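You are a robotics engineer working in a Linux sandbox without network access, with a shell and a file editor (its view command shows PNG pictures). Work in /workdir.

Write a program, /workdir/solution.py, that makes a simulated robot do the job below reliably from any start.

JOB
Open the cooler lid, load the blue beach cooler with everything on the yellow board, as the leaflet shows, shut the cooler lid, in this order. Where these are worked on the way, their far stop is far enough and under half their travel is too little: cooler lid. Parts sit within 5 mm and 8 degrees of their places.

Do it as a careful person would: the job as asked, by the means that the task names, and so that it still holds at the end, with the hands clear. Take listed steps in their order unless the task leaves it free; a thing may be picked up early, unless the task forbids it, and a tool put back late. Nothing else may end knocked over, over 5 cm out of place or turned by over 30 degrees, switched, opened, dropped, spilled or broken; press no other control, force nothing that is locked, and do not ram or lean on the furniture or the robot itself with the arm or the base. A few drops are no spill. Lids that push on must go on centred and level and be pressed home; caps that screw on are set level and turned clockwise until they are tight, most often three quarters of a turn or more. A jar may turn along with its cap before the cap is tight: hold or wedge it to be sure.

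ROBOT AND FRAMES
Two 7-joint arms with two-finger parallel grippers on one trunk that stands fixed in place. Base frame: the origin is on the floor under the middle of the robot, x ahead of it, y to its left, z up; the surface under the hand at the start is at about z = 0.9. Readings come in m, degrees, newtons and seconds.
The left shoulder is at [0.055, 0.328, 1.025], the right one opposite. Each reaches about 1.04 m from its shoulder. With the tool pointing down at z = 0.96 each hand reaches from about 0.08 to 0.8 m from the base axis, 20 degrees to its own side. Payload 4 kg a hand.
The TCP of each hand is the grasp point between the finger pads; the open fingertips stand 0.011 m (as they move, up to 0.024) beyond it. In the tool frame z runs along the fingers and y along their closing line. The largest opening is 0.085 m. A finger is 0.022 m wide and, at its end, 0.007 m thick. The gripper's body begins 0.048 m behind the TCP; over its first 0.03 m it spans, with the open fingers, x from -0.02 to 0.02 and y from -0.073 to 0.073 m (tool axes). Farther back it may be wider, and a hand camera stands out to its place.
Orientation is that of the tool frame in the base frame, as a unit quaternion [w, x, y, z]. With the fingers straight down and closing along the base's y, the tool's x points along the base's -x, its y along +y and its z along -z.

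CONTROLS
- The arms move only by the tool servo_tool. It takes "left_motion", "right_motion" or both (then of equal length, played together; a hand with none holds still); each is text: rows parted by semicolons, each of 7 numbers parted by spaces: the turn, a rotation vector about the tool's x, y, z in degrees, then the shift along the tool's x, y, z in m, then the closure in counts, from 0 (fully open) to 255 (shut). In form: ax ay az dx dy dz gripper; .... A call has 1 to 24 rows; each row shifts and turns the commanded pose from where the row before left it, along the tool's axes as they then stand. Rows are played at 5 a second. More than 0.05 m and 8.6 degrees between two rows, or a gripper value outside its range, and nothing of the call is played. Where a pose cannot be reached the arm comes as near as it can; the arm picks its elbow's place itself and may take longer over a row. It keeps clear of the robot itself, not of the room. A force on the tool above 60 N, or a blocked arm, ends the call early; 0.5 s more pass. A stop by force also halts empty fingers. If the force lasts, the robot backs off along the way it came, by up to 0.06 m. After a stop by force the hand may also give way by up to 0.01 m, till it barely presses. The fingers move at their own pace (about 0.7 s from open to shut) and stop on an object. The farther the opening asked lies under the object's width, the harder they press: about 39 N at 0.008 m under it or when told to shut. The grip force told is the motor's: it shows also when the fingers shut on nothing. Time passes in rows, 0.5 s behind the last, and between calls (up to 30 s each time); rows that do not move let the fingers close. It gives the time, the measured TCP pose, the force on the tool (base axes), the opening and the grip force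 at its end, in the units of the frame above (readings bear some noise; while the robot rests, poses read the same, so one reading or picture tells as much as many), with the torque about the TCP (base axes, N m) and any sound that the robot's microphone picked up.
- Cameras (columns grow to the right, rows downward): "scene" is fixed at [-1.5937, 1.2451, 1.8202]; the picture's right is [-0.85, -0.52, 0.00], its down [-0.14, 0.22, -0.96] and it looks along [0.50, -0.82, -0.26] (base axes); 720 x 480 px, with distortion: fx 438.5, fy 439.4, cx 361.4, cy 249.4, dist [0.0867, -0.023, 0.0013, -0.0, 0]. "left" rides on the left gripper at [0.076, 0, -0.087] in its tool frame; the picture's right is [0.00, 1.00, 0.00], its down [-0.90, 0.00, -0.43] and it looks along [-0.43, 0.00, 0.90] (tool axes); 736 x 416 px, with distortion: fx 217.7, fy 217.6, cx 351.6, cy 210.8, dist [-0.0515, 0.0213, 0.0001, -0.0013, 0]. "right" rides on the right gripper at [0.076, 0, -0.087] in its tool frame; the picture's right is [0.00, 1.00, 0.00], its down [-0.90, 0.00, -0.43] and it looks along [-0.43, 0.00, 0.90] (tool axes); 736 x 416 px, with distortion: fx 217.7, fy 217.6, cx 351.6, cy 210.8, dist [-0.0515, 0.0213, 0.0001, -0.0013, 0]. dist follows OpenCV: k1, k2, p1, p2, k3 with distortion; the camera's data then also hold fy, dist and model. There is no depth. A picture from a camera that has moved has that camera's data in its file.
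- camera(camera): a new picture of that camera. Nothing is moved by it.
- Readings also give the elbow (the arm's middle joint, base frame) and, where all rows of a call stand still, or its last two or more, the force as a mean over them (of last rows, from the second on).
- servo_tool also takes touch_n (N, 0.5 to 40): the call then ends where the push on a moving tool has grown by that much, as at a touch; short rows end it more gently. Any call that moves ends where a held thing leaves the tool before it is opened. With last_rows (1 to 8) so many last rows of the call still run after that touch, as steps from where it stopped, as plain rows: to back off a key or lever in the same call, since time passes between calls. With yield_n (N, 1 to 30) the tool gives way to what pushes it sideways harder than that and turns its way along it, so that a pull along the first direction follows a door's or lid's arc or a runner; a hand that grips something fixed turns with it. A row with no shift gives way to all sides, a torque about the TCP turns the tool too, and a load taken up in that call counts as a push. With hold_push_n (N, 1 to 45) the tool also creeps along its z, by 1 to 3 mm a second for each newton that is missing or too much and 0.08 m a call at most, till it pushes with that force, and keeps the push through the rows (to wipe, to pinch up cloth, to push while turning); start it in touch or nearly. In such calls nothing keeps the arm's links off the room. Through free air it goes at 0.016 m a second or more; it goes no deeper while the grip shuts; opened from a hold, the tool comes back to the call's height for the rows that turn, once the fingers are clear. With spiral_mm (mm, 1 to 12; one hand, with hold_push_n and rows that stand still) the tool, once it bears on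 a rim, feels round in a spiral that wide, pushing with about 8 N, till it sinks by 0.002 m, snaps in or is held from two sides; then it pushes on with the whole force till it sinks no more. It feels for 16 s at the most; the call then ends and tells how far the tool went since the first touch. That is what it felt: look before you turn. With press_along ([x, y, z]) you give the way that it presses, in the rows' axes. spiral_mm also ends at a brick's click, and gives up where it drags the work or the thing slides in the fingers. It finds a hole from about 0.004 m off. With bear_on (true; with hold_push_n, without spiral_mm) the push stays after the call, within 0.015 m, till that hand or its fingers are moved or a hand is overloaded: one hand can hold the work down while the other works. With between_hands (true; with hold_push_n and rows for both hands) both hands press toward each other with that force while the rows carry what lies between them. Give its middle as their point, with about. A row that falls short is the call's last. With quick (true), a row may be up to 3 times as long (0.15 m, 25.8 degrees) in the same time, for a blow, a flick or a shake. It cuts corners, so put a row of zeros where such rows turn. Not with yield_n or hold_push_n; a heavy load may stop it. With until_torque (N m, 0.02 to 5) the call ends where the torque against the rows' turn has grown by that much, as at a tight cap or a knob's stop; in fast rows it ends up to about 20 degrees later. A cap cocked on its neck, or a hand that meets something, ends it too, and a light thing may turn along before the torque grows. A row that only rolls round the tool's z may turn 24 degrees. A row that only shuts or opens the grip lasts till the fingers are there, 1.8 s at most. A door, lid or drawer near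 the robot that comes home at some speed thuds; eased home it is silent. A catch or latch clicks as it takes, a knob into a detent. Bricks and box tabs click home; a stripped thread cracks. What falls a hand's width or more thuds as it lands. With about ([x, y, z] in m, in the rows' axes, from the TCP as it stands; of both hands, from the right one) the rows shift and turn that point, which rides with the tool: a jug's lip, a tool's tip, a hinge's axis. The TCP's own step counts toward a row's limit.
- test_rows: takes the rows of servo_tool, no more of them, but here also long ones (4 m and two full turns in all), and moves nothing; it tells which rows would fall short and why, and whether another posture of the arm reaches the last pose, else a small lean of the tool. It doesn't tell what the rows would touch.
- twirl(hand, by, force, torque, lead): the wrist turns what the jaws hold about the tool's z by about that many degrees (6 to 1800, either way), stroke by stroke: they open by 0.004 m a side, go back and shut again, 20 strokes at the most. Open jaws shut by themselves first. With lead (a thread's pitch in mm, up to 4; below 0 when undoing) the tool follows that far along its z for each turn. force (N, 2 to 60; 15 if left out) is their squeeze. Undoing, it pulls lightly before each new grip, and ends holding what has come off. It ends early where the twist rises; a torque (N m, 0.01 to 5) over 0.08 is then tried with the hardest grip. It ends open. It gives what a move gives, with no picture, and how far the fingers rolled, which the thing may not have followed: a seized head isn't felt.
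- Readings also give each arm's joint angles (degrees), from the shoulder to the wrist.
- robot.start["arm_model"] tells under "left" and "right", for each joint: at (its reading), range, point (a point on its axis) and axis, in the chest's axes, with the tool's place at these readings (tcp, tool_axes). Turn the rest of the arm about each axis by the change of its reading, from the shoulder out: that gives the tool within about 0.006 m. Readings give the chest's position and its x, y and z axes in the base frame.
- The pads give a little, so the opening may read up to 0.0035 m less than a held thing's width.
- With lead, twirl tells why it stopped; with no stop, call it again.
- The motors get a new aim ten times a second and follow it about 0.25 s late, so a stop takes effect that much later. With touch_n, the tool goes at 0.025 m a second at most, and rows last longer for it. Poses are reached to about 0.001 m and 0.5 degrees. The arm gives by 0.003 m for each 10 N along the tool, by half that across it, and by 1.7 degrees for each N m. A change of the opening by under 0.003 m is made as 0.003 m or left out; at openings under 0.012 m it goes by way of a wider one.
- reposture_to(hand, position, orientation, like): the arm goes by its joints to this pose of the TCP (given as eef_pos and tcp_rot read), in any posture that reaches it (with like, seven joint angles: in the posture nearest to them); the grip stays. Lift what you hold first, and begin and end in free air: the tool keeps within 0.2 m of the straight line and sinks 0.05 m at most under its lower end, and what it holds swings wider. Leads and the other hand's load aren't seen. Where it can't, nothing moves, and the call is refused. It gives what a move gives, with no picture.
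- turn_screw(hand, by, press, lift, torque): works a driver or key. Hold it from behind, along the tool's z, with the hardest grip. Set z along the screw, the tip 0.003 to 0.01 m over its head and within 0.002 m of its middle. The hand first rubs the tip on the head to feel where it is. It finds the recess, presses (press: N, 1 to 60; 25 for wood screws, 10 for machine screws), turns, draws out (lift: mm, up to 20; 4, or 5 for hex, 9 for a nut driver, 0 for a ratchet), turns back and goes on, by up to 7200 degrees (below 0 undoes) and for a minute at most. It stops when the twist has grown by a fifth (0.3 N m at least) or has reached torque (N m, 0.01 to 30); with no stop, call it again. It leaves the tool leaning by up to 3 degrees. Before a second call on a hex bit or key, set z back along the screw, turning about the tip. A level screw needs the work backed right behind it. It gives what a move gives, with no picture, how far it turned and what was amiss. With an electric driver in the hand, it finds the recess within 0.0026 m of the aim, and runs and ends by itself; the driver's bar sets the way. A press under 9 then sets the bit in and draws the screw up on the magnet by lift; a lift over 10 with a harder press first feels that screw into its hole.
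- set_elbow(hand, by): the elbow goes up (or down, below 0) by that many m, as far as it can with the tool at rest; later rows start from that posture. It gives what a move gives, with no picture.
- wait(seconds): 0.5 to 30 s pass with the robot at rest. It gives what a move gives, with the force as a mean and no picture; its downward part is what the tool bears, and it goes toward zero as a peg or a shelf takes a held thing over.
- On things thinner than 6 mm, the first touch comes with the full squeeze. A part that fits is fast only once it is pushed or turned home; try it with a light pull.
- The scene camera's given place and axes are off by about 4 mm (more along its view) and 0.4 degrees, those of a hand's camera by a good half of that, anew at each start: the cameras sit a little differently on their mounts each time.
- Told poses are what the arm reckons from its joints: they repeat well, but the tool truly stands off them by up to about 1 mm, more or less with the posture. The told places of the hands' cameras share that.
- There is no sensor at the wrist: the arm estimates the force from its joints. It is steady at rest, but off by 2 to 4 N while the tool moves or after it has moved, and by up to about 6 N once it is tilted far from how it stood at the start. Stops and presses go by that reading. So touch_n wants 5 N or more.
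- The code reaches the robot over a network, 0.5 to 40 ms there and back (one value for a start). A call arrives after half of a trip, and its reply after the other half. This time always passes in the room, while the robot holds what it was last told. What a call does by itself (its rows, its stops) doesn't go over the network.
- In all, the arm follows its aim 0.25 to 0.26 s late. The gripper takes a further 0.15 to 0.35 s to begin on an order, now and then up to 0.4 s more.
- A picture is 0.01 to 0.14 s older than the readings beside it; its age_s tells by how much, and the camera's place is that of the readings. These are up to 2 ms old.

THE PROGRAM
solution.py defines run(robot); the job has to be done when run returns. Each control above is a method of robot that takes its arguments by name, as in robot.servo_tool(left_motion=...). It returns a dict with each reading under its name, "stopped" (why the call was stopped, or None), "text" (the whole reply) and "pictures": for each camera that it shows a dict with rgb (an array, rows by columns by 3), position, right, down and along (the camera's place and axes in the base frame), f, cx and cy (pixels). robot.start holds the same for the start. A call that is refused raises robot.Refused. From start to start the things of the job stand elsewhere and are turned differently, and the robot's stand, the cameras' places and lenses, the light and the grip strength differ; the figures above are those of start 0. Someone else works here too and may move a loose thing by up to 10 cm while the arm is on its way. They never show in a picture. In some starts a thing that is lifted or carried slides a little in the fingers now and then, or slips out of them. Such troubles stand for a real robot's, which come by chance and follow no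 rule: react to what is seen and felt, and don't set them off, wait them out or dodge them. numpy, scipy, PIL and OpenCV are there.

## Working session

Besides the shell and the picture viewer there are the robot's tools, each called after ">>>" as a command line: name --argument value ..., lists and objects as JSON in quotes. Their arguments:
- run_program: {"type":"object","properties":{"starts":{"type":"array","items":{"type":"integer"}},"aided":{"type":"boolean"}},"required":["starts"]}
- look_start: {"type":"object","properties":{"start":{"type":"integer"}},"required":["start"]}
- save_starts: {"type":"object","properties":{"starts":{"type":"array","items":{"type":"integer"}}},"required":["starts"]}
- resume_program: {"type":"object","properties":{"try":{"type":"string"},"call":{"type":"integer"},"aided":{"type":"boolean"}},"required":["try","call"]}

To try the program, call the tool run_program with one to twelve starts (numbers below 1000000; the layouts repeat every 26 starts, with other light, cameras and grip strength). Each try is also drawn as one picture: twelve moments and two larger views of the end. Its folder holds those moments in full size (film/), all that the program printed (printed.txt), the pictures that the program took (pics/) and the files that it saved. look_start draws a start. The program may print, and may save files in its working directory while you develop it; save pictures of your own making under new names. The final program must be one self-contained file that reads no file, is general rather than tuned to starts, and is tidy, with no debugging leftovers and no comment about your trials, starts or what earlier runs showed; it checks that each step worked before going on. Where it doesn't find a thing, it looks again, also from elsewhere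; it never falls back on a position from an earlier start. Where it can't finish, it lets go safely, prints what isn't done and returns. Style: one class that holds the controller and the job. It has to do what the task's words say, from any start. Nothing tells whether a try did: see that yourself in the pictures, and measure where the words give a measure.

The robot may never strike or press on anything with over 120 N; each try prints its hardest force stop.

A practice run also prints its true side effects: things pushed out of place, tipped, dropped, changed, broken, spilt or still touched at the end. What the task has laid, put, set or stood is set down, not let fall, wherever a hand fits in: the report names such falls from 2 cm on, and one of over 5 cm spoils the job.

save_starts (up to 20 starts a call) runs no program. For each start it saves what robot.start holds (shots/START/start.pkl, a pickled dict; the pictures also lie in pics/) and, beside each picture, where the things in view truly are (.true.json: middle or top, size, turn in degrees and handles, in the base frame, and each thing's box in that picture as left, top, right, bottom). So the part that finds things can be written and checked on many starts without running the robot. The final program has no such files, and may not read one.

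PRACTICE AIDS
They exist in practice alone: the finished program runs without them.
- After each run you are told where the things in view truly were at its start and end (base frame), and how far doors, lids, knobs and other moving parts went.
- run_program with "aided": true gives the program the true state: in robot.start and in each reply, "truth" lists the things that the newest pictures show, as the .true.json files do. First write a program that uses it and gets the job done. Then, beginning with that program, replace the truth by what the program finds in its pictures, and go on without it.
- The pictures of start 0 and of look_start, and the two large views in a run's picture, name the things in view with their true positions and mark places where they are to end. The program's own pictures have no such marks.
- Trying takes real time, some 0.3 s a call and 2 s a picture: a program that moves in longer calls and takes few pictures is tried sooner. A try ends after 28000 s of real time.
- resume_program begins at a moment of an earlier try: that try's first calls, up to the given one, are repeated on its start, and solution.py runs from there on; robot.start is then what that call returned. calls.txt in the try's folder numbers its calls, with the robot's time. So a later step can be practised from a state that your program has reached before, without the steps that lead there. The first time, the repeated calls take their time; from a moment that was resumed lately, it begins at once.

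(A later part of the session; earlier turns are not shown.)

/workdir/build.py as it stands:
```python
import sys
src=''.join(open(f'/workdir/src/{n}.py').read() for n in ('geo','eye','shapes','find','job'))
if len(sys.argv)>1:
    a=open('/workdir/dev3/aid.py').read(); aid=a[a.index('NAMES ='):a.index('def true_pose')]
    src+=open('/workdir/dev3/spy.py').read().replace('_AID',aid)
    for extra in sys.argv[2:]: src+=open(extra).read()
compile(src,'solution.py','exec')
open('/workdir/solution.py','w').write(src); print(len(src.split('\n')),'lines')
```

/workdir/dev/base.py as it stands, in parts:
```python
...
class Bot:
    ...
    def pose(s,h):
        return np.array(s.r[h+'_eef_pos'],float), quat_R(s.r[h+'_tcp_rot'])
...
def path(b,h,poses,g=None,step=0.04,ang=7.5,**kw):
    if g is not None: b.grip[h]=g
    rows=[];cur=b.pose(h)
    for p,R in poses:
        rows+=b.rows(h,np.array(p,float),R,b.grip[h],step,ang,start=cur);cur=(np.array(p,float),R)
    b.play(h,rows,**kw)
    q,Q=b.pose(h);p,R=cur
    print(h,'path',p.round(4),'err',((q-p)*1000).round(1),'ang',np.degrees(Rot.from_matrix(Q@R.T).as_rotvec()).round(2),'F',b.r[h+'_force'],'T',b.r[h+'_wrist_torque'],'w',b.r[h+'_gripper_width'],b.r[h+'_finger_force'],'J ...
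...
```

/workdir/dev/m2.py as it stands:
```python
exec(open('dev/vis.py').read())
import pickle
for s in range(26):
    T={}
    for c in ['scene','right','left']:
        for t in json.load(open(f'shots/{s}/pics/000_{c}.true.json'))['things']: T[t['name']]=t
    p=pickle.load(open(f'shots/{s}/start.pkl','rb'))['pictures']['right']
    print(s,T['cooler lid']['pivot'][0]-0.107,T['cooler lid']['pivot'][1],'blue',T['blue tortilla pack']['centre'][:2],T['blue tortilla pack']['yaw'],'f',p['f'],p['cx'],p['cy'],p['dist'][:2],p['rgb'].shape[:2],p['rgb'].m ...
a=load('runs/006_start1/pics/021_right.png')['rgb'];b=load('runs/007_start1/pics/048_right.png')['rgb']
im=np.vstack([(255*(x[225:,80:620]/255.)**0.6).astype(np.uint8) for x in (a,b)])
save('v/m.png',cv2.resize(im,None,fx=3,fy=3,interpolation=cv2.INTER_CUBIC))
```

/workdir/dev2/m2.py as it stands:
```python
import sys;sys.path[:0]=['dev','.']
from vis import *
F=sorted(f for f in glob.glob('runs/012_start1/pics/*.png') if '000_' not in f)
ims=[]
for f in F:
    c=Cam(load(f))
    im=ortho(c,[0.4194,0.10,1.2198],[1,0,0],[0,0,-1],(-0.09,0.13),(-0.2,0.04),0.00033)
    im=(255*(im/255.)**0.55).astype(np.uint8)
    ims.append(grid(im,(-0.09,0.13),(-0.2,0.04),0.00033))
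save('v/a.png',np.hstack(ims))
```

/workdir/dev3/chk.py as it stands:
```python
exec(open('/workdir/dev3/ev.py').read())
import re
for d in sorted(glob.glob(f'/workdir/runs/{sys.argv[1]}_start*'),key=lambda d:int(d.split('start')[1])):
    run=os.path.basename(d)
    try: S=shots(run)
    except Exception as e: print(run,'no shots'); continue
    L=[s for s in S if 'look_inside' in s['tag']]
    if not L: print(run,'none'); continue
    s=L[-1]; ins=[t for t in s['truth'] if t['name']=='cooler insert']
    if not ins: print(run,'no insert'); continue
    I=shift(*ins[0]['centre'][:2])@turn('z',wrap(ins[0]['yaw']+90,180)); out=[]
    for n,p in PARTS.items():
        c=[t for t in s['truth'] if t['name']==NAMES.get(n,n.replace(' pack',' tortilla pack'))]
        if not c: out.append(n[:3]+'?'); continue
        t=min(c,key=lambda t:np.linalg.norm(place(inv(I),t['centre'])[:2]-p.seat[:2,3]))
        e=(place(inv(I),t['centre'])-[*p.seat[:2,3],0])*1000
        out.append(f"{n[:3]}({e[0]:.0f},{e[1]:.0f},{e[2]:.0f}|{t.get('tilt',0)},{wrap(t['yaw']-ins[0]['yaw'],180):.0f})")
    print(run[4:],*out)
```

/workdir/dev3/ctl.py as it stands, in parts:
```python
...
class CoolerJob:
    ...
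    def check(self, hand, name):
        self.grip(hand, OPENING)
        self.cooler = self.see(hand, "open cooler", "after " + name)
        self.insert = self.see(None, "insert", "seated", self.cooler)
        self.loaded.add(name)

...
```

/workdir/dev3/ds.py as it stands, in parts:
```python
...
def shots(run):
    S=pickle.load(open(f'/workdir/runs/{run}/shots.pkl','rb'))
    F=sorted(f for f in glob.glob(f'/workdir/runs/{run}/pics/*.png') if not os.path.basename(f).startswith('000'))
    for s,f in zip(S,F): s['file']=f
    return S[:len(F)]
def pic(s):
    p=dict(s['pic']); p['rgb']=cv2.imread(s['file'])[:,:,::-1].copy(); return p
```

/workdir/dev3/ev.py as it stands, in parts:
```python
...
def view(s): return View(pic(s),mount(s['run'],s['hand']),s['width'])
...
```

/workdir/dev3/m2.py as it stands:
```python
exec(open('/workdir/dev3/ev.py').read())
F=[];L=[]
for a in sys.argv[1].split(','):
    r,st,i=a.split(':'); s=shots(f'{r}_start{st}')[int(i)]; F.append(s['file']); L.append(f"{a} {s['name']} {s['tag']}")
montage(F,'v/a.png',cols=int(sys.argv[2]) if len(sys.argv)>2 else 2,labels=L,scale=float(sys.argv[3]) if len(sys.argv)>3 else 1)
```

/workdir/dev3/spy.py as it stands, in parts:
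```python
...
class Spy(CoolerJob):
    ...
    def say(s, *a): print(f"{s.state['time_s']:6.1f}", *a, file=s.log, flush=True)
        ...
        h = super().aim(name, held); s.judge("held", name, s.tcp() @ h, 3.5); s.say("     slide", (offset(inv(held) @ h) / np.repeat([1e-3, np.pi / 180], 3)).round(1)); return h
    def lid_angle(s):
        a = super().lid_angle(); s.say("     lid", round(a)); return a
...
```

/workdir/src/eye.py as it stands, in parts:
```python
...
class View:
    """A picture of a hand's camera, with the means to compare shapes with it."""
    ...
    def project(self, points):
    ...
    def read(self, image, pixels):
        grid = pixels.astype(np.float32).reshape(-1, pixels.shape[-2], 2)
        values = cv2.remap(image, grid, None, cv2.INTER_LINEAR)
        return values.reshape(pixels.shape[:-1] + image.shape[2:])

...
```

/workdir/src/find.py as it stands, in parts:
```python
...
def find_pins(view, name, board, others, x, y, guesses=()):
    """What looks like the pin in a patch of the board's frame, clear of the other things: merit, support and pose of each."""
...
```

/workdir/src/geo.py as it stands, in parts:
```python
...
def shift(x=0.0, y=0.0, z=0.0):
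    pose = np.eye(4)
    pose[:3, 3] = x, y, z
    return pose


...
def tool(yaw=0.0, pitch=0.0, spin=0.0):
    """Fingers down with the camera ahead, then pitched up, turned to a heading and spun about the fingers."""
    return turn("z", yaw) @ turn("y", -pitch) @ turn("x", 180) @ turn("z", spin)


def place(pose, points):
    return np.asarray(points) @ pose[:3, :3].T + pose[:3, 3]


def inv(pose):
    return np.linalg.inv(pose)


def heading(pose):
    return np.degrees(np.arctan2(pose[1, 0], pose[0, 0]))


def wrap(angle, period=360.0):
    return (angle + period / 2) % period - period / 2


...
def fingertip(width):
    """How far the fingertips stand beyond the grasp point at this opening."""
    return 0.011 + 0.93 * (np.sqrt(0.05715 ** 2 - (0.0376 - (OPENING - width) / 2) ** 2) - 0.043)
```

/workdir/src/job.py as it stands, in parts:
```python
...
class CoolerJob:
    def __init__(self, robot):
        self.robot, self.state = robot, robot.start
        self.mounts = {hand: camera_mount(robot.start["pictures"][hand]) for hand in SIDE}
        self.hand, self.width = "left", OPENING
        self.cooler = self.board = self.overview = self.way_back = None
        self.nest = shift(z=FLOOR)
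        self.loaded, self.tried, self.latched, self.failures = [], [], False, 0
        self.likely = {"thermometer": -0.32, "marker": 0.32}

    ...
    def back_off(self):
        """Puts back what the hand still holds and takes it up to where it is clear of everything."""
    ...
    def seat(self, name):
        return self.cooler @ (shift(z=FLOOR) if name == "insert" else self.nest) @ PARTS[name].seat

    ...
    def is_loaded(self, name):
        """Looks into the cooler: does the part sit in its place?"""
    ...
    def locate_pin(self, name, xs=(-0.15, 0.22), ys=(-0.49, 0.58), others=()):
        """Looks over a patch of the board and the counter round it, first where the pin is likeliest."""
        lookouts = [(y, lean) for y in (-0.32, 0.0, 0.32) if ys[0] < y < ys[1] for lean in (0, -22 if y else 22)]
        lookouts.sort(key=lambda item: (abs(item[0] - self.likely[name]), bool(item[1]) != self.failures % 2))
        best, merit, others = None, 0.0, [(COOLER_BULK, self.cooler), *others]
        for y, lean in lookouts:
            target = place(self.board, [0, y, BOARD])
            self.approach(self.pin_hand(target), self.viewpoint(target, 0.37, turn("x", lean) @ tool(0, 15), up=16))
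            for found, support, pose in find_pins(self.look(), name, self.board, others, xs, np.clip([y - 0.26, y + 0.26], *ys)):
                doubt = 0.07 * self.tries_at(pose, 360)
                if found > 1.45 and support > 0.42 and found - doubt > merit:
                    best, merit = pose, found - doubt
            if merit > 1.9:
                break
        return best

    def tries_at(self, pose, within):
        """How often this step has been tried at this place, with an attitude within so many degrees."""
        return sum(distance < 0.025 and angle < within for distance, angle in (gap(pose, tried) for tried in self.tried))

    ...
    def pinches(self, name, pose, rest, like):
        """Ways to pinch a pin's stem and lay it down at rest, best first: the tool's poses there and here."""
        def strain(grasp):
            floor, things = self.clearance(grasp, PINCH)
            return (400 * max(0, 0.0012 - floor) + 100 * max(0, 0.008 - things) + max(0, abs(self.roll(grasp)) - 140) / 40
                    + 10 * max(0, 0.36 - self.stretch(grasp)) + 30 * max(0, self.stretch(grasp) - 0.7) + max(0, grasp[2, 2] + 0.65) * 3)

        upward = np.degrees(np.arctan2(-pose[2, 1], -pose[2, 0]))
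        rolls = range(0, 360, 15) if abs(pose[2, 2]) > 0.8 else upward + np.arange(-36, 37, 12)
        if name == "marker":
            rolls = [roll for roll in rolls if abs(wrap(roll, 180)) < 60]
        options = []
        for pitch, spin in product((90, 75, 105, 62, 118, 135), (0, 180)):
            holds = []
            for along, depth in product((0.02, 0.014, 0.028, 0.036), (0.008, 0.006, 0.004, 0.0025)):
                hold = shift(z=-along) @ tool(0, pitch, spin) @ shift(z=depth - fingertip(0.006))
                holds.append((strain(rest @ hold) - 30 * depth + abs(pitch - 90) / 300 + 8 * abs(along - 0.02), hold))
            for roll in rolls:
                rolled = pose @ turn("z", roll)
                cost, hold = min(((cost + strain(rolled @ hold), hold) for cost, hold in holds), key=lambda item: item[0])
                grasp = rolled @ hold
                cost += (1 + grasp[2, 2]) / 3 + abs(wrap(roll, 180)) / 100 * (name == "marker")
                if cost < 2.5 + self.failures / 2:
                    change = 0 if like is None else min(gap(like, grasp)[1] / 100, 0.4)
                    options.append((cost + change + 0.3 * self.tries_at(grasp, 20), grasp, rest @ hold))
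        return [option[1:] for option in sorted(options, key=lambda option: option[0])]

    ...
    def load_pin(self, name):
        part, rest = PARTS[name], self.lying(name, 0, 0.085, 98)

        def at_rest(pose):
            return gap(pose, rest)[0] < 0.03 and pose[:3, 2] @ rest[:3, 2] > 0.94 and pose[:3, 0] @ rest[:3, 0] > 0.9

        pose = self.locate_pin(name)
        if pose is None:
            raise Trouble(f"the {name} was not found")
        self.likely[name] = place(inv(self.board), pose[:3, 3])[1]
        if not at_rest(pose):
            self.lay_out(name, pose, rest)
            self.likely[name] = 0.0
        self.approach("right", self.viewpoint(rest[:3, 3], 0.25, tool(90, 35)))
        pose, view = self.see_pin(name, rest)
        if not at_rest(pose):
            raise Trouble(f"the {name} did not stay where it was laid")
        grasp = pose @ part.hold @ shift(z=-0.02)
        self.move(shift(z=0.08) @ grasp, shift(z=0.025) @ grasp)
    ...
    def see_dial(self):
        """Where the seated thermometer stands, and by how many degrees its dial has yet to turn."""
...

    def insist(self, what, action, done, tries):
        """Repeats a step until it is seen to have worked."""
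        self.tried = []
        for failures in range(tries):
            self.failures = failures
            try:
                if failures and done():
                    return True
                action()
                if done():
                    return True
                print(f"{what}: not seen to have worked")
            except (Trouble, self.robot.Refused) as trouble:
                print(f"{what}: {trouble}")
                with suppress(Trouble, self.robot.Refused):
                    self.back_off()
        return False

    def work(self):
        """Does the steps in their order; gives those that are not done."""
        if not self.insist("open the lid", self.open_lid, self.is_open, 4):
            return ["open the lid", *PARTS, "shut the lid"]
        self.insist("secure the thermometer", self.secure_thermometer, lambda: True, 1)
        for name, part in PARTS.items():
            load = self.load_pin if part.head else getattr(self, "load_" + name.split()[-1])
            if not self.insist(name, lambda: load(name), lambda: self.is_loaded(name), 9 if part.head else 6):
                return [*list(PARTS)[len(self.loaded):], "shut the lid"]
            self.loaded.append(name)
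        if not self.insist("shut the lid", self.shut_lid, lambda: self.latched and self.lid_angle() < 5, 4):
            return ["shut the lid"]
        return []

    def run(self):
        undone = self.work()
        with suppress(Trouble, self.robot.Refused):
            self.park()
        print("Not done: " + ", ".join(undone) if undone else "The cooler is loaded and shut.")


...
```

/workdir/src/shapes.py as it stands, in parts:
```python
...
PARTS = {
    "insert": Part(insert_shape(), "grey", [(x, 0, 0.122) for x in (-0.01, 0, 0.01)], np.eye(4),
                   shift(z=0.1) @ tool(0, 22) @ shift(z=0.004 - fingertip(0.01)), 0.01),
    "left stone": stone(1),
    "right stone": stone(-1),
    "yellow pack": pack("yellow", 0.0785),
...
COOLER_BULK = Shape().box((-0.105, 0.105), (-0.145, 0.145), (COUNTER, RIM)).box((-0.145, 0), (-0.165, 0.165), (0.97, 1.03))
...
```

View /workdir/v/a.png

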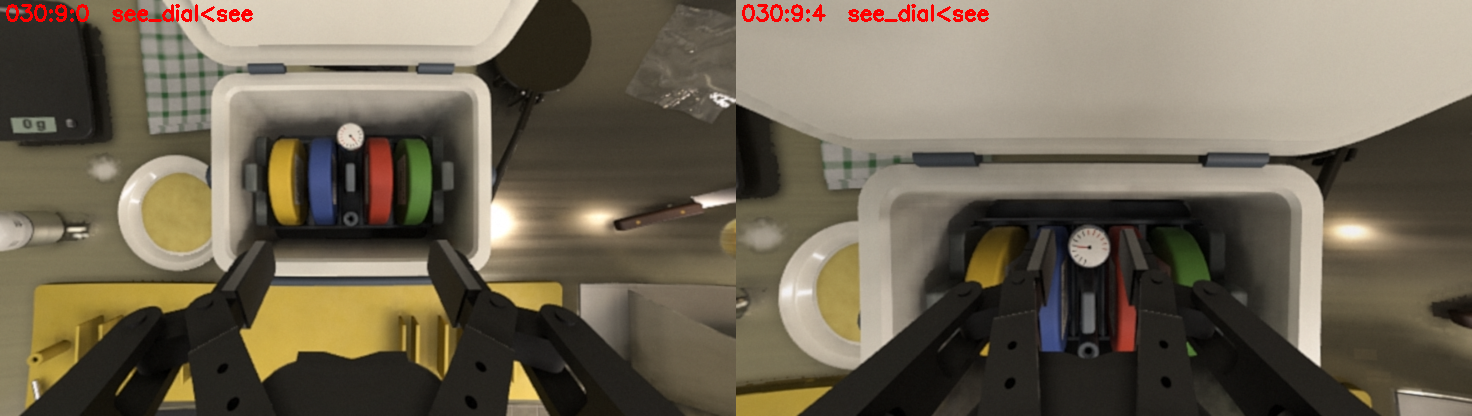

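```bash
cd /workdir && for s in 4 7; do grep -n -B14 "TROUBLE" runs/029_start$s/log.txt | grep -E "pin |locate|feel|grip|TROUBLE" | cut -c1-230; done; for s in 13 14; do grep -B9 "TROUBLE" runs/029_start$s/log.txt | grep -E "standing|feel|TROUBLE" | cut -c1-200; done; grep -E "locate|pin " runs/029_start18/log.txt | cut -c1-150 | sed -n 1,60p | grep -v "move\|swing"
```

```text
203- 279.3   LOOK 36 thermometer locate_pin<locate_pin
204- 279.3      locate thermometer [0.465, -0.466, 0.928] -175.0 90 err [ 2.   1.5 -0.4] 0
207- 283.1      pin thermometer [0.465, -0.466, 0.928] -175.0 90 err [ 1.5  0.3 -0.4] 0
210- 290.1      pin thermometer [0.465, -0.466, 0.928] -175.0 90 err [ 0.4  1.6 -0.3] 0
212- 294.3 feel take r [ 0.466 -0.469  0.944] e [ 0.5 -0.4 -0.5] F [0.4, -1.6, -1.1] w 0.016 J [-42  26 -32  98  16  61 100] 
213- 295.4 grip take r [ 0.466 -0.47   0.943] e [0. 0. 0.] F [0.3, -1.7, 0.3] w 0.0 J [-42  26 -33  98  16  60 100] 
214- 296.6 grip take r [ 0.466 -0.47   0.943] e [-0.1  0.  -0.1] F [0.4, -1.9, 0.4] w 0.016 J [-42  26 -33  98  16  60 100] 
215: 296.6 TROUBLE the fingers did not close on the part ['load_pin', 'lay_out', 'take']
206- 299.4   LOOK 35 thermometer locate_pin<locate_pin
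207- 299.4      locate thermometer [0.265, -0.43, 0.928] -153.0 90 err [ 1.4 -0.8 -0.4] 0
210- 303.0      pin thermometer [0.265, -0.43, 0.928] -153.0 90 err [ 1.9  0.2 -0.4] 0
213- 311.0      pin thermometer [0.265, -0.43, 0.928] -153.0 90 err [ 0.  -0.3 -0.4] 0
215- 315.2 feel take r [ 0.271 -0.427  0.944] e [ 0.6  0.  -0.6] F [-1.2, -1.7, -1.4] w 0.0156 J [ 21   8  16 128  24  62 102] 
216- 316.3 grip take r [ 0.272 -0.427  0.943] e [0.  0.  0.1] F [-1.3, -2.0, -1.1] w 0.0 J [ 20   8  16 128  24  62 102] 
217- 317.4 grip take r [ 0.272 -0.427  0.943] e [0. 0. 0.] F [-1.5, -2.0, -0.9] w 0.0161 J [ 20   8  16 128  24  62 102] 
218: 317.4 TROUBLE the fingers did not close on the part ['load_pin', 'lay_out', 'take']
225- 339.6   LOOK 39 thermometer locate_pin<locate_pin
226- 339.6      locate thermometer [0.248, -0.357, 0.923] 149.0 73 err [ 1.2 -0.4  0. ] 0
229- 343.6      pin thermometer [0.248, -0.357, 0.923] 149.0 73 err [0.7 0.2 0.3] 1
232- 350.5      pin thermometer [0.248, -0.357, 0.923] 149.0 73 err [-0.8  0.9  0.5] 1
234- 354.1 feel take r [ 0.251 -0.357  0.942] e [ 4.7 -2.1 20.9] F [0.2, 0.2, -1.1] w 0.0161 J [ 21  -2  35 126  -3  66  79] stopped in row 4 (right hand): the force on the tool changed by as much as was asked; the commanded pose 
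235- 355.0 feel take r [ 0.251 -0.357  0.942] e [ 4.6 -2.  20.8] F [-0.3, 0.4, 0.7] w 0.0163 J [ 21  -2  35 126  -3  66  79] stopped in row 2 (right hand): the force on the tool changed by as much as was asked; the commanded pose 
236: 355.0 TROUBLE the fingers met something on their way ['load_pin', 'lay_out', 'take']
  89.4   LOOK 8 insert see_standing<see_standing
  89.4      standing insert [0.324, -0.047, 0.973] -90.0 0 err [ 2.1 -0.5 -1.2] 1
  90.8   LOOK 9 insert see_standing<see_standing
  90.8 TROUBLE the insert is no longer where it was ['load_insert', 'pick', 'see_standing', 'see_standing']
  68.5   LOOK 8 insert see_standing<see_standing
  68.5      standing insert [0.333, -0.151, 0.973] -89.0 0 err [ 0.4  1.2 -0.4] 1
  69.8   LOOK 9 insert see_standing<see_standing
  69.8      standing insert [0.335, -0.155, 0.973] -89.0 0 err [-1.1  3.6 -0. ] 0
  72.7 feel take r [ 0.326 -0.151  1.031] e [ 0.2  0.  26.9] F [-1.2, 0.3, 0.6] w 0.0403 J [-17 -15 -50 116   1  55 -34] stopped in row 4 (right hand): the force on the tool changed by as much as was 
  73.6 feel take r [ 0.326 -0.151  1.031] e [ 0.2  0.5 26.6] F [-1.2, 0.0, 0.3] w 0.04 J [-17 -15 -51 115   1  56 -35] stopped in row 2 (right hand): the force on the tool changed by as much as was as
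  73.6 TROUBLE the fingers met something on their way ['load_insert', 'pick', 'take']
  67.2   LOOK 5 secure the thermometer survey<locate
  76.1   LOOK 6 secure the thermometer locate_pin<locate_pin
  78.5   LOOK 7 secure the thermometer locate_pin<locate_pin
  78.5      locate thermometer [0.246, -0.414, 0.928] 32.0 90 err [-0.7  1.  -0.4] 0
 316.8   LOOK 36 thermometer locate_pin<locate_pin
 319.8   LOOK 37 thermometer locate_pin<locate_pin
 324.1   LOOK 38 thermometer locate_pin<locate_pin
 327.7   LOOK 39 thermometer locate_pin<locate_pin
 336.8   LOOK 40 thermometer locate_pin<locate_pin
 340.4   LOOK 41 thermometer locate_pin<locate_pin
 340.4      locate thermometer [0.244, -0.415, 0.928] 32.0 90 err [127.3 802.2  -4.8] -16
 344.0      pin thermometer [0.244, -0.415, 0.928] 32.0 90 err [ 94.5 788.4   1.8] -30
 363.7   LOOK 45 thermometer locate_pin<locate_pin
 367.1   LOOK 46 thermometer locate_pin<locate_pin
 375.9   LOOK 47 thermometer locate_pin<locate_pin
 379.2   LOOK 48 thermometer locate_pin<locate_pin
 383.1   LOOK 49 thermometer locate_pin<locate_pin
 386.3   LOOK 50 thermometer locate_pin<locate_pin
 386.3      locate thermometer [0.244, -0.415, 0.928] 32.0 90 err [ 1.257e+02  8.371e+02 -4.000e-01] 0
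 392.6      pin thermometer [0.244, -0.415, 0.928] 32.0 90 err [148.5 787.3   9.1] 21
 411.7   LOOK 54 thermometer locate_pin<locate_pin
 415.3   LOOK 55 thermometer locate_pin<locate_pin
 424.7   LOOK 56 thermometer locate_pin<locate_pin
 428.0   LOOK 57 thermometer locate_pin<locate_pin
 431.8   LOOK 58 thermometer locate_pin<locate_pin
 435.2   LOOK 59 thermometer locate_pin<locate_pin
 435.2      locate thermometer [0.244, -0.415, 0.928] 32.0 90 err [124.8 802.6   1. ] -32
 443.2      pin thermometer [0.244, -0.415, 0.928] 32.0 90 err [ 94.8 788.5   1.7] -31
 461.9   LOOK 63 thermometer locate_pin<locate_pin
 465.4   LOOK 64 thermometer locate_pin<locate_pin
 473.7   LOOK 65 thermometer locate_pin<locate_pin
 477.1   LOOK 66 thermometer locate_pin<locate_pin
 481.0   LOOK 67 thermometer locate_pin<locate_pin
 484.3   LOOK 68 thermometer locate_pin<locate_pin
 484.3      locate thermometer [0.244, -0.415, 0.928] 32.0 90 err [-0.3  0.8 -0.4] 0
 487.9      pin thermometer [0.244, -0.415, 0.928] 32.0 90 err [ 0.8  2.1 -0.4] 0
 495.3      pin thermometer [0.244, -0.415, 0.928] 32.0 90 err [-0.2  1.2 -0.4] 0
 514.3      pin thermometer [0.335, 0.11, 0.928] 8.0 90 err [-1.5  2.3 -0.3] 0
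 517.6      pin thermometer [0.335, 0.11, 0.928] 8.0 90 err [-1.7  2.1 -0.3] 0
 555.2   LOOK 75 marker locate_pin<locate_pin
 555.2      locate marker [0.367, 0.393, 0.918] -79.0 90 err [ 1.3  1.4 -0.5] 0
 558.1      pin marker [0.367, 0.393, 0.918] -79.0 90 err [ 1.   1.4 -0.5] 0
 562.7      pin marker [0.367, 0.393, 0.918] -79.0 90 err [ 1.   1.4 -0.6] 0
 592.7      pin marker [0.34, 0.105, 0.918] 8.0 90 err [-2.3  1.7 -0.5] 0
 596.5      pin marker [0.34, 0.105, 0.918] 8.0 90 err [-1.6  1.7 -0.5] 0
```

```bash
cd /workdir && cat dev3/w1.py | head -30; cat dev3/w6.py; sed -n 236,262p runs/029_start7/log.txt | grep -E "locate th|pin th|feel" | cut -c1-150; cat > /tmp/d.py <<'E'
exec(open('/workdir/dev3/ev.py').read())
run='029_start18'; S=shots(run)
for i in (7,36,37,38,39,40,41):
    s=S[i]; s['run']=run; v=view(s); B=s['board']
    y=[-0.32,0,0.32][int(np.argmin([abs(place(inv(B),s['tcp'][:3,3])[1]-k) for k in (-0.3,0,0.3)]))]
    F=find_pins(v,'thermometer',B,[(COOLER_BULK,s['cooler'])],(-0.15,0.22),np.clip([y-0.26,y+0.26],-0.49,0.58))
    print(i,s['tcp'][:3,3],[(round(m,2),round(u,2),p[:3,3].round(3).tolist()) for m,u,p in F])
E
python3 /tmp/d.py; python3 dev3/m2.py 029:18:36,029:18:37,029:18:40,029:18:41 2 1
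```

```text
exec(open('/workdir/dev3/ev.py').read())
# crops round the true pin in given shots
ims=[];name=sys.argv[2]
for a in sys.argv[1].split(','):
    r,st,i=a.split(':'); run=f'{r}_start{st}'; s=shots(run)[int(i)]; s['run']=run; v=view(s)
    t=[t for t in s['truth'] if name in t['name']]
    if not t: print(a,'no truth'); continue
    c=v.project(np.array([t[0]['centre']]))[0]; k=5; o=(c-[40,32]).round()
    M=np.array([[k,0,-o[0]*k],[0,k,-o[1]*k]],float)
    im=cv2.warpAffine(cv2.imread(s['file']),M,(80*k,64*k),flags=cv2.INTER_CUBIC); cv2.putText(im,a,(3,14),0,0.5,(0,0,255),1); ims.append(im)
    if s['board'] is not None:
        x,y,_=place(inv(s['board']),t[0]['centre']); sp=spot_pins(v,name,s['board'],(x-.03,x+.03),(y-.03,y+.03))
        print(a,np.round([x,y],3),[(round(float(sc),2),round(float(fit_pin([v],name,s['board'],g)[1]),2)) for sc,g in sp[:2]])
while len(ims)%4: ims.append(np.zeros_like(ims[0]))
cv2.imwrite('v/a.png',np.vstack([np.hstack(ims[i:i+4]) for i in range(0,len(ims),4)]))
exec(open('/workdir/dev3/ev.py').read())
from multiprocessing import Pool
runs=sorted({os.path.basename(d) for p in sys.argv[1].split(',') for d in glob.glob(f'/workdir/runs/{p}*') if os.path.exists(d+'/shots.pkl')},key=lambda r:int(r.split('start')[1]))
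items=[];seen={}
for run in runs:
    S=shots(run)
    for i,s in enumerate(S):
        name='marker' if 'marker' in s['name'] else 'thermometer' if 'thermo' in s['name'] else None
        first=s['tag'].startswith('see_pin') and not S[i-1]['tag'].startswith('see_pin') 
        if not name or not (s['tag'].startswith('locate_pin') or first): continue
        k=(run.split('start')[1],s['name'],s['tag'],tuple(s['tcp'][:3,3].round(1)),tuple(s['tcp'][:3,2].round(1)))
        if k in seen: continue
        seen[k]=1; s['run']=run; s['i']=i; items.append((name,s))
def job(a):
    name,s=a; v=view(s); board=s['board']
    t=[t for t in s['truth'] if name in t['name']]
    eye=place(inv(board),v.pose[:3,3]); aim=eye+(inv(board)@v.pose)[:3,2]*0.35; y=min((-0.32,0,0.32),key=lambda y:abs(y-aim[1]))
    xs,ys=(-0.15,0.22),np.clip([y-0.26,y+0.26],-0.49,0.58); c=np.array(t[0]['centre']) if t else np.zeros(3); cb=place(inv(board),c)
    near=s['tag'].startswith('see')
    if near:
        if np.linalg.norm(c-s['tcp'][:3,3])>0.3: return None
        xs,ys=(cb[0]-.06,cb[0]+.06),(cb[1]-.06,cb[1]+.06)
    F=find_pins(v,name,board,[(COOLER_BULK,s['cooler'])],xs,ys); mid=PARTS[name].head/2-0.022
    T=[];W=[]
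    for m,su,p in F:
        e=np.linalg.norm(place(p,[0,0,mid])-c); tl=np.degrees(np.arccos(p[2,2]))-(t[0]['tilt'] if t else 0)
        (T if e<0.012 else W).append((round(float(m),2),round(float(su),2),round(e*1000),round(tl)))
    inview=bool(t) and ys[0]<cb[1]<ys[1] and c[2]<0.95
    return s['run'],s['i'],name[:4],'near' if near else 'far',inview,max(T,default=None),max(W,default=None)
cv2.setNumThreads(1)
for n,s in items: mount(s['run'],s['hand'])
with Pool(2) as P: R=[r for r in P.map(job,items) if r]
for r in R:
    t,w=r[5],r[6]
    if (r[4] and (t is None or t[0]<1.9 or abs(t[3])>8)) or (w and w[0]>1.45 and (t is None or w[0]>t[0]-0.25)): print(*r)
print(len(R),'shots; true merits',{n:np.percentile([r[5][0] for r in R if r[5] and r[2]==n],[0,10,50]) for n in ('mark','ther')})
 365.2      locate thermometer [0.248, -0.357, 0.923] 148.0 74 err [0.8 0.4 0.1] 0
 368.9      pin thermometer [0.248, -0.357, 0.923] 148.0 74 err [ 0.9 -0.3  0.2] 0
 376.4      pin thermometer [0.248, -0.357, 0.923] 148.0 74 err [-0.5  0.1 -0.4] -1
 380.4 feel take r [ 0.251 -0.359  0.941] e [ 0.9  0.8 -0.4] F [0.6, -0.8, -1.6] w 0.0156 J [  -6    0   11  130   -6   60 -100] 
 393.8 feel lay_out r [0.334 0.097 0.946] e [-0.5  0.5  0.2] F [1.3, -0.1, -0.1] w 0.0055 J [ 32  28 -28  95   3  49  41] 
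 399.0      pin thermometer [0.327, 0.103, 0.928] 17.0 90 err [-0.2  0.8 -0.4] 0
7 [ 0.2968 -0.2063  1.1577] [(np.float64(2.03), np.float64(0.52), [0.32, -0.233, 0.927]), (np.float64(1.98), np.float64(0.52), [0.353, -0.232, 0.927]), (np.float64(1.77), np.float64(0.64), [0.234, -0.053, 0.938])]
36 [ 0.2968 -0.3073  1.1783] [(np.float64(1.65), np.float64(0.58), [0.252, -0.427, 0.928])]
37 [ 0.2972 -0.2071  1.1575] [(np.float64(1.33), np.float64(0.49), [0.482, -0.166, 0.916]), (np.float64(1.41), np.float64(0.59), [0.254, -0.434, 0.925]), (np.float64(1.19), np.float64(0.38), [0.383, -0.425, 0.937])]
38 [0.2958 0.0132 1.1777] [(np.float64(1.42), np.float64(0.41), [0.47, 0.215, 0.924]), (np.float64(1.19), np.float64(0.29), [0.474, 0.189, 0.916])]
39 [ 0.2969 -0.0867  1.1574] [(np.float64(1.48), np.float64(0.49), [0.499, 0.167, 0.919]), (np.float64(1.36), np.float64(0.42), [0.456, 0.192, 0.926]), (np.float64(1.33), np.float64(0.48), [0.479, -0.159, 0.92])]
40 [0.2957 0.333  1.177 ] [(np.float64(1.79), np.float64(0.44), [0.385, 0.384, 0.927]), (np.float64(1.24), np.float64(0.41), [0.466, 0.286, 0.925]), (np.float64(1.33), np.float64(0.5), [0.31, 0.362, 0.928])]
41 [0.2979 0.4332 1.1582] [(np.float64(1.41), np.float64(0.38), [0.387, 0.395, 0.927]), (np.float64(1.34), np.float64(0.34), [0.524, 0.364, 0.926]), (np.float64(1.3), np.float64(0.3), [0.511, 0.353, 0.919])]
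```

View /workdir/v/a.png

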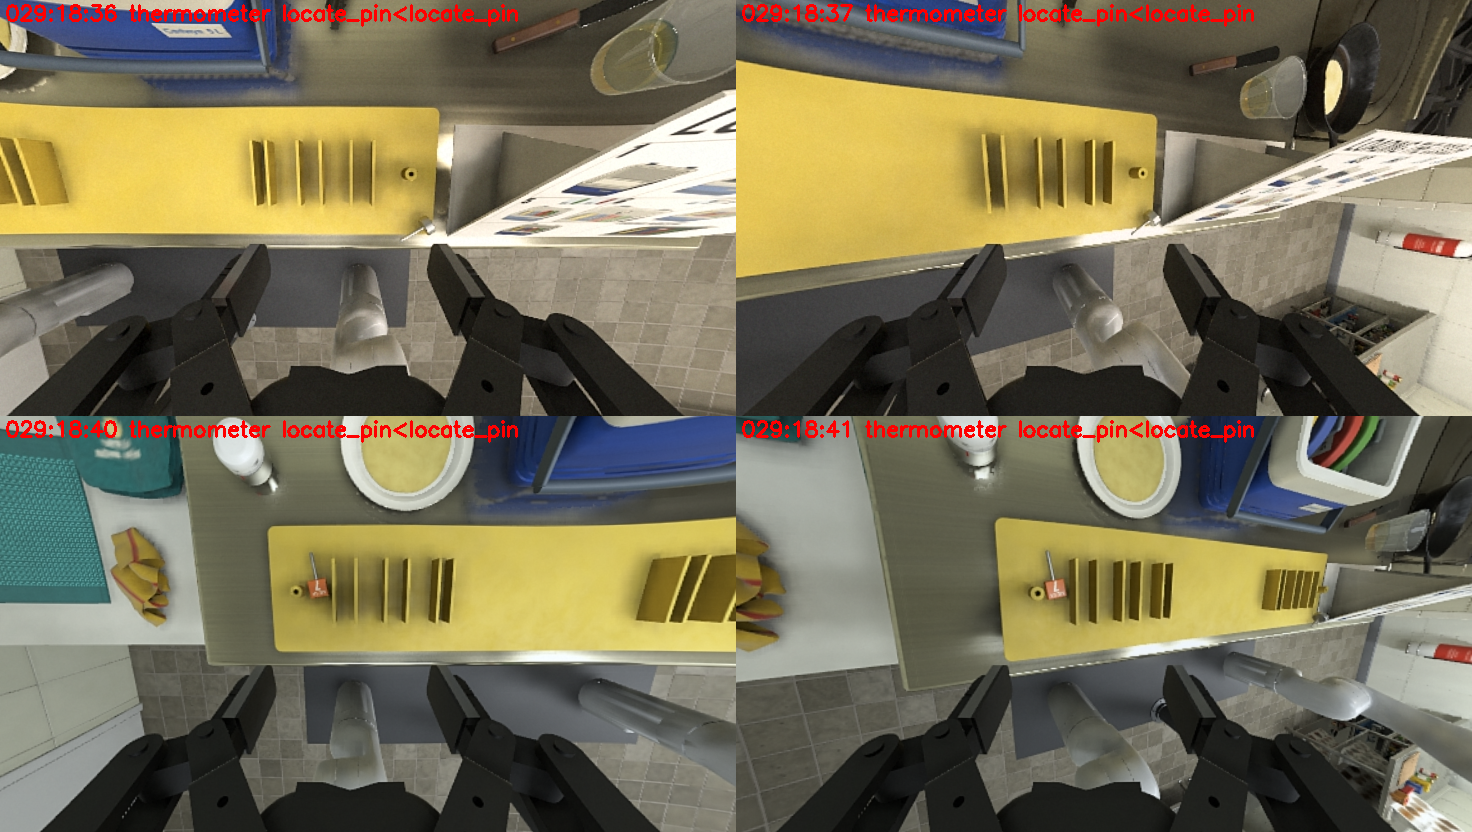

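```bash
cd /workdir && cat > /tmp/d.py <<'E'
exec(open('/workdir/dev3/ev.py').read())
R=[]
for r in ('021','022','026','029'):
    for d in sorted(glob.glob(f'/workdir/runs/{r}_start*')):
        run=os.path.basename(d); seen=set()
        for s in shots(run):
            t=[t for t in s['truth'] if 'marker' in t['name']]
            if not t or not s['tag'].startswith(('locate_pin','see_pin')) or (s['hand'],s['tag']) in seen or s['name']!='marker': continue
            v=View(pic(s),np.eye(4),s['width']); c=v.project(np.array([t[0]['centre']]))[0].astype(int)
            if not(30<c[0]<700 and 30<c[1]<300): continue
            H=v.hsv[c[1]-28:c[1]+28,c[0]-28:c[0]+28].reshape(-1,3); h=wrap(H[:,0])
            m=(h<33)&(h>-20)&(H[:,1]>0.35)&(H[:,2]>40)
            if m.sum()<60: continue
            seen.add((s['hand'],s['tag'])); R.append((*np.percentile(h[m],[10,50]),np.median(H[m,1]),run,s['hand'],s['tag'][:6]))
R.sort()
for r in R[:8]+R[-3:]: print(np.round(r[:3],2),*r[3:])
s=shots('029_start18')[40]; s['run']='029_start18'; v=view(s)
print(v.hsv[166:180:2,312:326:2,0].round(), v.hsv[166:180:2,312:326:2,1].round(2))
E
python3 /tmp/d.py
```

```text
[19.04 22.63  0.53] 021_start16 left locate
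[19.97 21.91  0.55] 026_start18 left see_pi
[20.24 22.75  0.57] 026_start3 left see_pi
[20.38 22.06  0.57] 029_start18 left see_pi
[20.74 22.19  0.73] 026_start6 right see_pi
[20.77 22.73  0.57] 029_start9 left see_pi
[20.78 23.91  0.63] 026_start3 left locate
[20.89 22.97  0.74] 029_start13 right see_pi
[26.53 27.49  0.64] 029_start12 right see_pi
[26.62 27.52  0.64] 029_start10 right see_pi
[26.69 28.38  0.72] 029_start10 left locate
[[23. 23. 25. 25. 22. 22. 23.]
 [22. 23. 26. 24. 22. 21. 21.]
 [22. 23. 27. 24. 22. 21. 21.]
 [21. 23. 28. 27. 23. 21. 21.]
 [22. 23. 25. 26. 26. 24. 23.]
 [23. 25. 25. 25. 26. 26. 24.]
 [24. 25. 25. 24. 24. 25. 25.]] [[0.71 0.67 0.39 0.48 0.68 0.68 0.65]
 [0.71 0.67 0.38 0.49 0.68 0.68 0.63]
 [0.71 0.64 0.32 0.48 0.66 0.68 0.64]
 [0.7  0.6  0.25 0.29 0.48 0.66 0.64]
 [0.7  0.63 0.4  0.38 0.43 0.5  0.51]
 [0.63 0.47 0.48 0.56 0.43 0.39 0.45]
 [0.56 0.43 0.52 0.56 0.53 0.53 0.61]]
```

```bash
cd /workdir && cat > /tmp/d.py <<'E'
exec(open('/workdir/dev3/ev.py').read())
run='029_start7'; S=shots(run)
for i in (41,45):
    s=S[i]; s['run']=run; v=view(s); t=[t for t in s['truth'] if 'therm' in t['name']][0]
    x,y,_=place(inv(s['board']),t['centre'])
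    F=max(find_pins(v,'thermometer',s['board'],[],(x-.04,x+.04),(y-.04,y+.04)),key=lambda f:f[0]); P=F[2]
    G=s['tcp']@shift(z=0.085); print(i,s['tag'],(x,y),P[:3,2],'\n',(inv(P)@G@shift(z=0.023))[:3],G[:3,2],G[:3,1])
E
python3 /tmp/d.py; python3 dev3/m2.py 029:7:41,029:7:45 2 1
```

```text
41 see_pin<see_pin (np.float64(-0.0906770568024296), np.float64(-0.35873165886894925)) [0.4648 0.8427 0.2715] 
 [[ 0.2517  0.2125  0.9442  0.0039]
 [ 0.0489 -0.9771  0.2069 -0.002 ]
 [ 0.9666 -0.0059 -0.2564 -0.0145]] [-0.1718  0.1061 -0.9794] [ 0.8811 -0.4282 -0.201 ]
45 see_pin<see_pin (np.float64(-0.0906770568024296), np.float64(-0.35873165886894925)) [0.4377 0.8505 0.2917] 
 [[-0.2643 -0.1831  0.9469  0.0056]
 [ 0.0044  0.9816  0.191   0.001 ]
 [-0.9644  0.0547 -0.2587 -0.0122]] [-0.171   0.1193 -0.978 ] [-0.8726  0.4425  0.2065]
```

View /workdir/v/a.png

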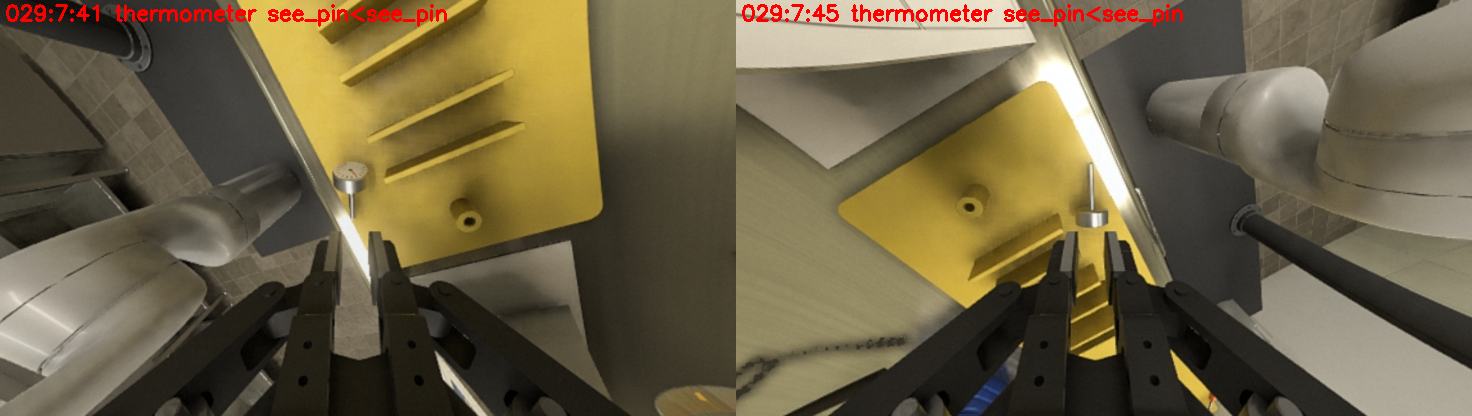

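```bash
cd /workdir && python3 - <<'E'
s=open('src/job.py').read()
s=s.replace('''            holds = []
            for along, depth in product((0.02, 0.014, 0.028, 0.036), (0.008, 0.006, 0.004, 0.0025)):
                hold = shift(z=-along) @ tool(0, pitch, spin) @ shift(z=depth - fingertip(0.006))
                holds.append((strain(rest @ hold) - 30 * depth + abs(pitch - 90) / 300 + 8 * abs(along - 0.02), hold))
''','''            holds = []
            for along, depth in product((0.02, 0.016, 0.028, 0.036), (0.008, 0.006, 0.004, 0.0025)):
                hold = shift(z=-along) @ tool(0, pitch, spin) @ shift(z=depth - fingertip(0.006))
                on_head = max(0, 0.015 + 0.014 * max(0, -hold[2, 2]) - along * abs(hold[0, 2]))
                holds.append((strain(rest @ hold) + 400 * on_head - 30 * depth + abs(pitch - 90) / 300 + 8 * abs(along - 0.02), hold))
''')
s=s.replace('''                doubt = 0.07 * self.tries_at(pose, 360)
''','''                doubt = 0.1 * self.tries_at(pose, 360) + 0.4 * max(0, abs(place(inv(self.board), pose[:3, 3])[1] - self.likely[name]) - 0.2)
''')
s=s.replace('''        self.likely[name] = place(inv(self.board), pose[:3, 3])[1]
''','')
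old=s[s.index('    def work(self):'):s.index('    def run(self):')]
new='''    def work(self):
        """Does the steps in their order and strikes each off the list of those not done."""
        if not self.insist("open the lid", self.open_lid, self.is_open, 4):
            return
        self.insist("secure the thermometer", self.secure_thermometer, lambda: True, 1)
        for name, part in PARTS.items():
            load = self.load_pin if part.head else getattr(self, "load_" + name.split()[-1])
            if not self.insist(name, lambda: load(name), lambda: self.is_loaded(name), 9 if part.head else 6):
                return
            self.loaded.append(name)
            if name == "thermometer":
                self.insist("turn the dial upright", self.turn_dial, lambda: abs(self.see_dial()[1]) < 5, 3)
        self.insist("shut the lid", self.shut_lid, lambda: self.latched and self.lid_angle() < 5, 4)

'''
s=s.replace(old,new)
s=s.replace('''        undone = self.work()
''','''        self.work()
''').replace('''print("Not done: " + ", ".join(undone) if undone else "The cooler is loaded and shut.")''','''undone = [step for step in ("open the lid", *PARTS, "turn the dial upright", "shut the lid") if step not in self.done]
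        print("Not done: " + ", ".join(undone) if undone else "The cooler is loaded and shut.")''')
s=s.replace('''                if failures and done():
                    return True
                action()
                if done():
                    return True
''','''                if failures and done() or action() or done():
                    self.done.append(what)
                    return True
''') if False else s
old=s[s.index('    def insist(self'):s.index('    def work(self):')]
new='''    def insist(self, step, action, check, tries):
        """Repeats a step until it is seen to have worked."""
        self.tried = []
        for failures in range(tries):
            self.failures = failures
            try:
                if not (failures and check()):
                    action()
                    if not check():
                        print(f"{step}: not seen to have worked")
                        continue
                self.done.append(step)
                return True
            except (Trouble, self.robot.Refused) as trouble:
                print(f"{step}: {trouble}")
                with suppress(Trouble, self.robot.Refused):
                    self.back_off()
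        return False

'''
s=s.replace(old,new)
s=s.replace('"""Does the steps in their order and strikes each off the list of those not done."""','"""Does the steps in their order, as far as they can be done."""')
s=s.replace("self.loaded, self.tried, self.latched, self.failures = [], [], False, 0","self.done, self.loaded, self.tried, self.latched, self.failures = [], [], [], False, 0")
open('src/job.py','w').write(s)
s=open('dev3/spy.py').read()
s=s.replace('''    def lid_angle(s):''','''    def see_dial(s):
        p, a = super().see_dial(); t = [t for t in s.last if "therm" in t["name"]]
        if t: s.say("     dial", a, "true", round(wrap(heading(s.seat("insert")) - 90 - t[0]["yaw"])), ((p[:2, 3] - t[0]["centre"][:2]) * 1000).round(1), t[0]["tilt"])
        return p, a
    def lid_angle(s):''')
open('dev3/spy.py','w').write(s)
s=open('dev3/chk.py').read()
s=s.replace('''{wrap(t['yaw']-ins[0]['yaw'],180):.0f})")''','''{wrap(t['yaw']-heading(I)+90,360 if n=='thermometer' else 180):.0f})")''')
open('dev3/chk.py','w').write(s)
E
python3 build.py spy
```

```text
1359 lines
```

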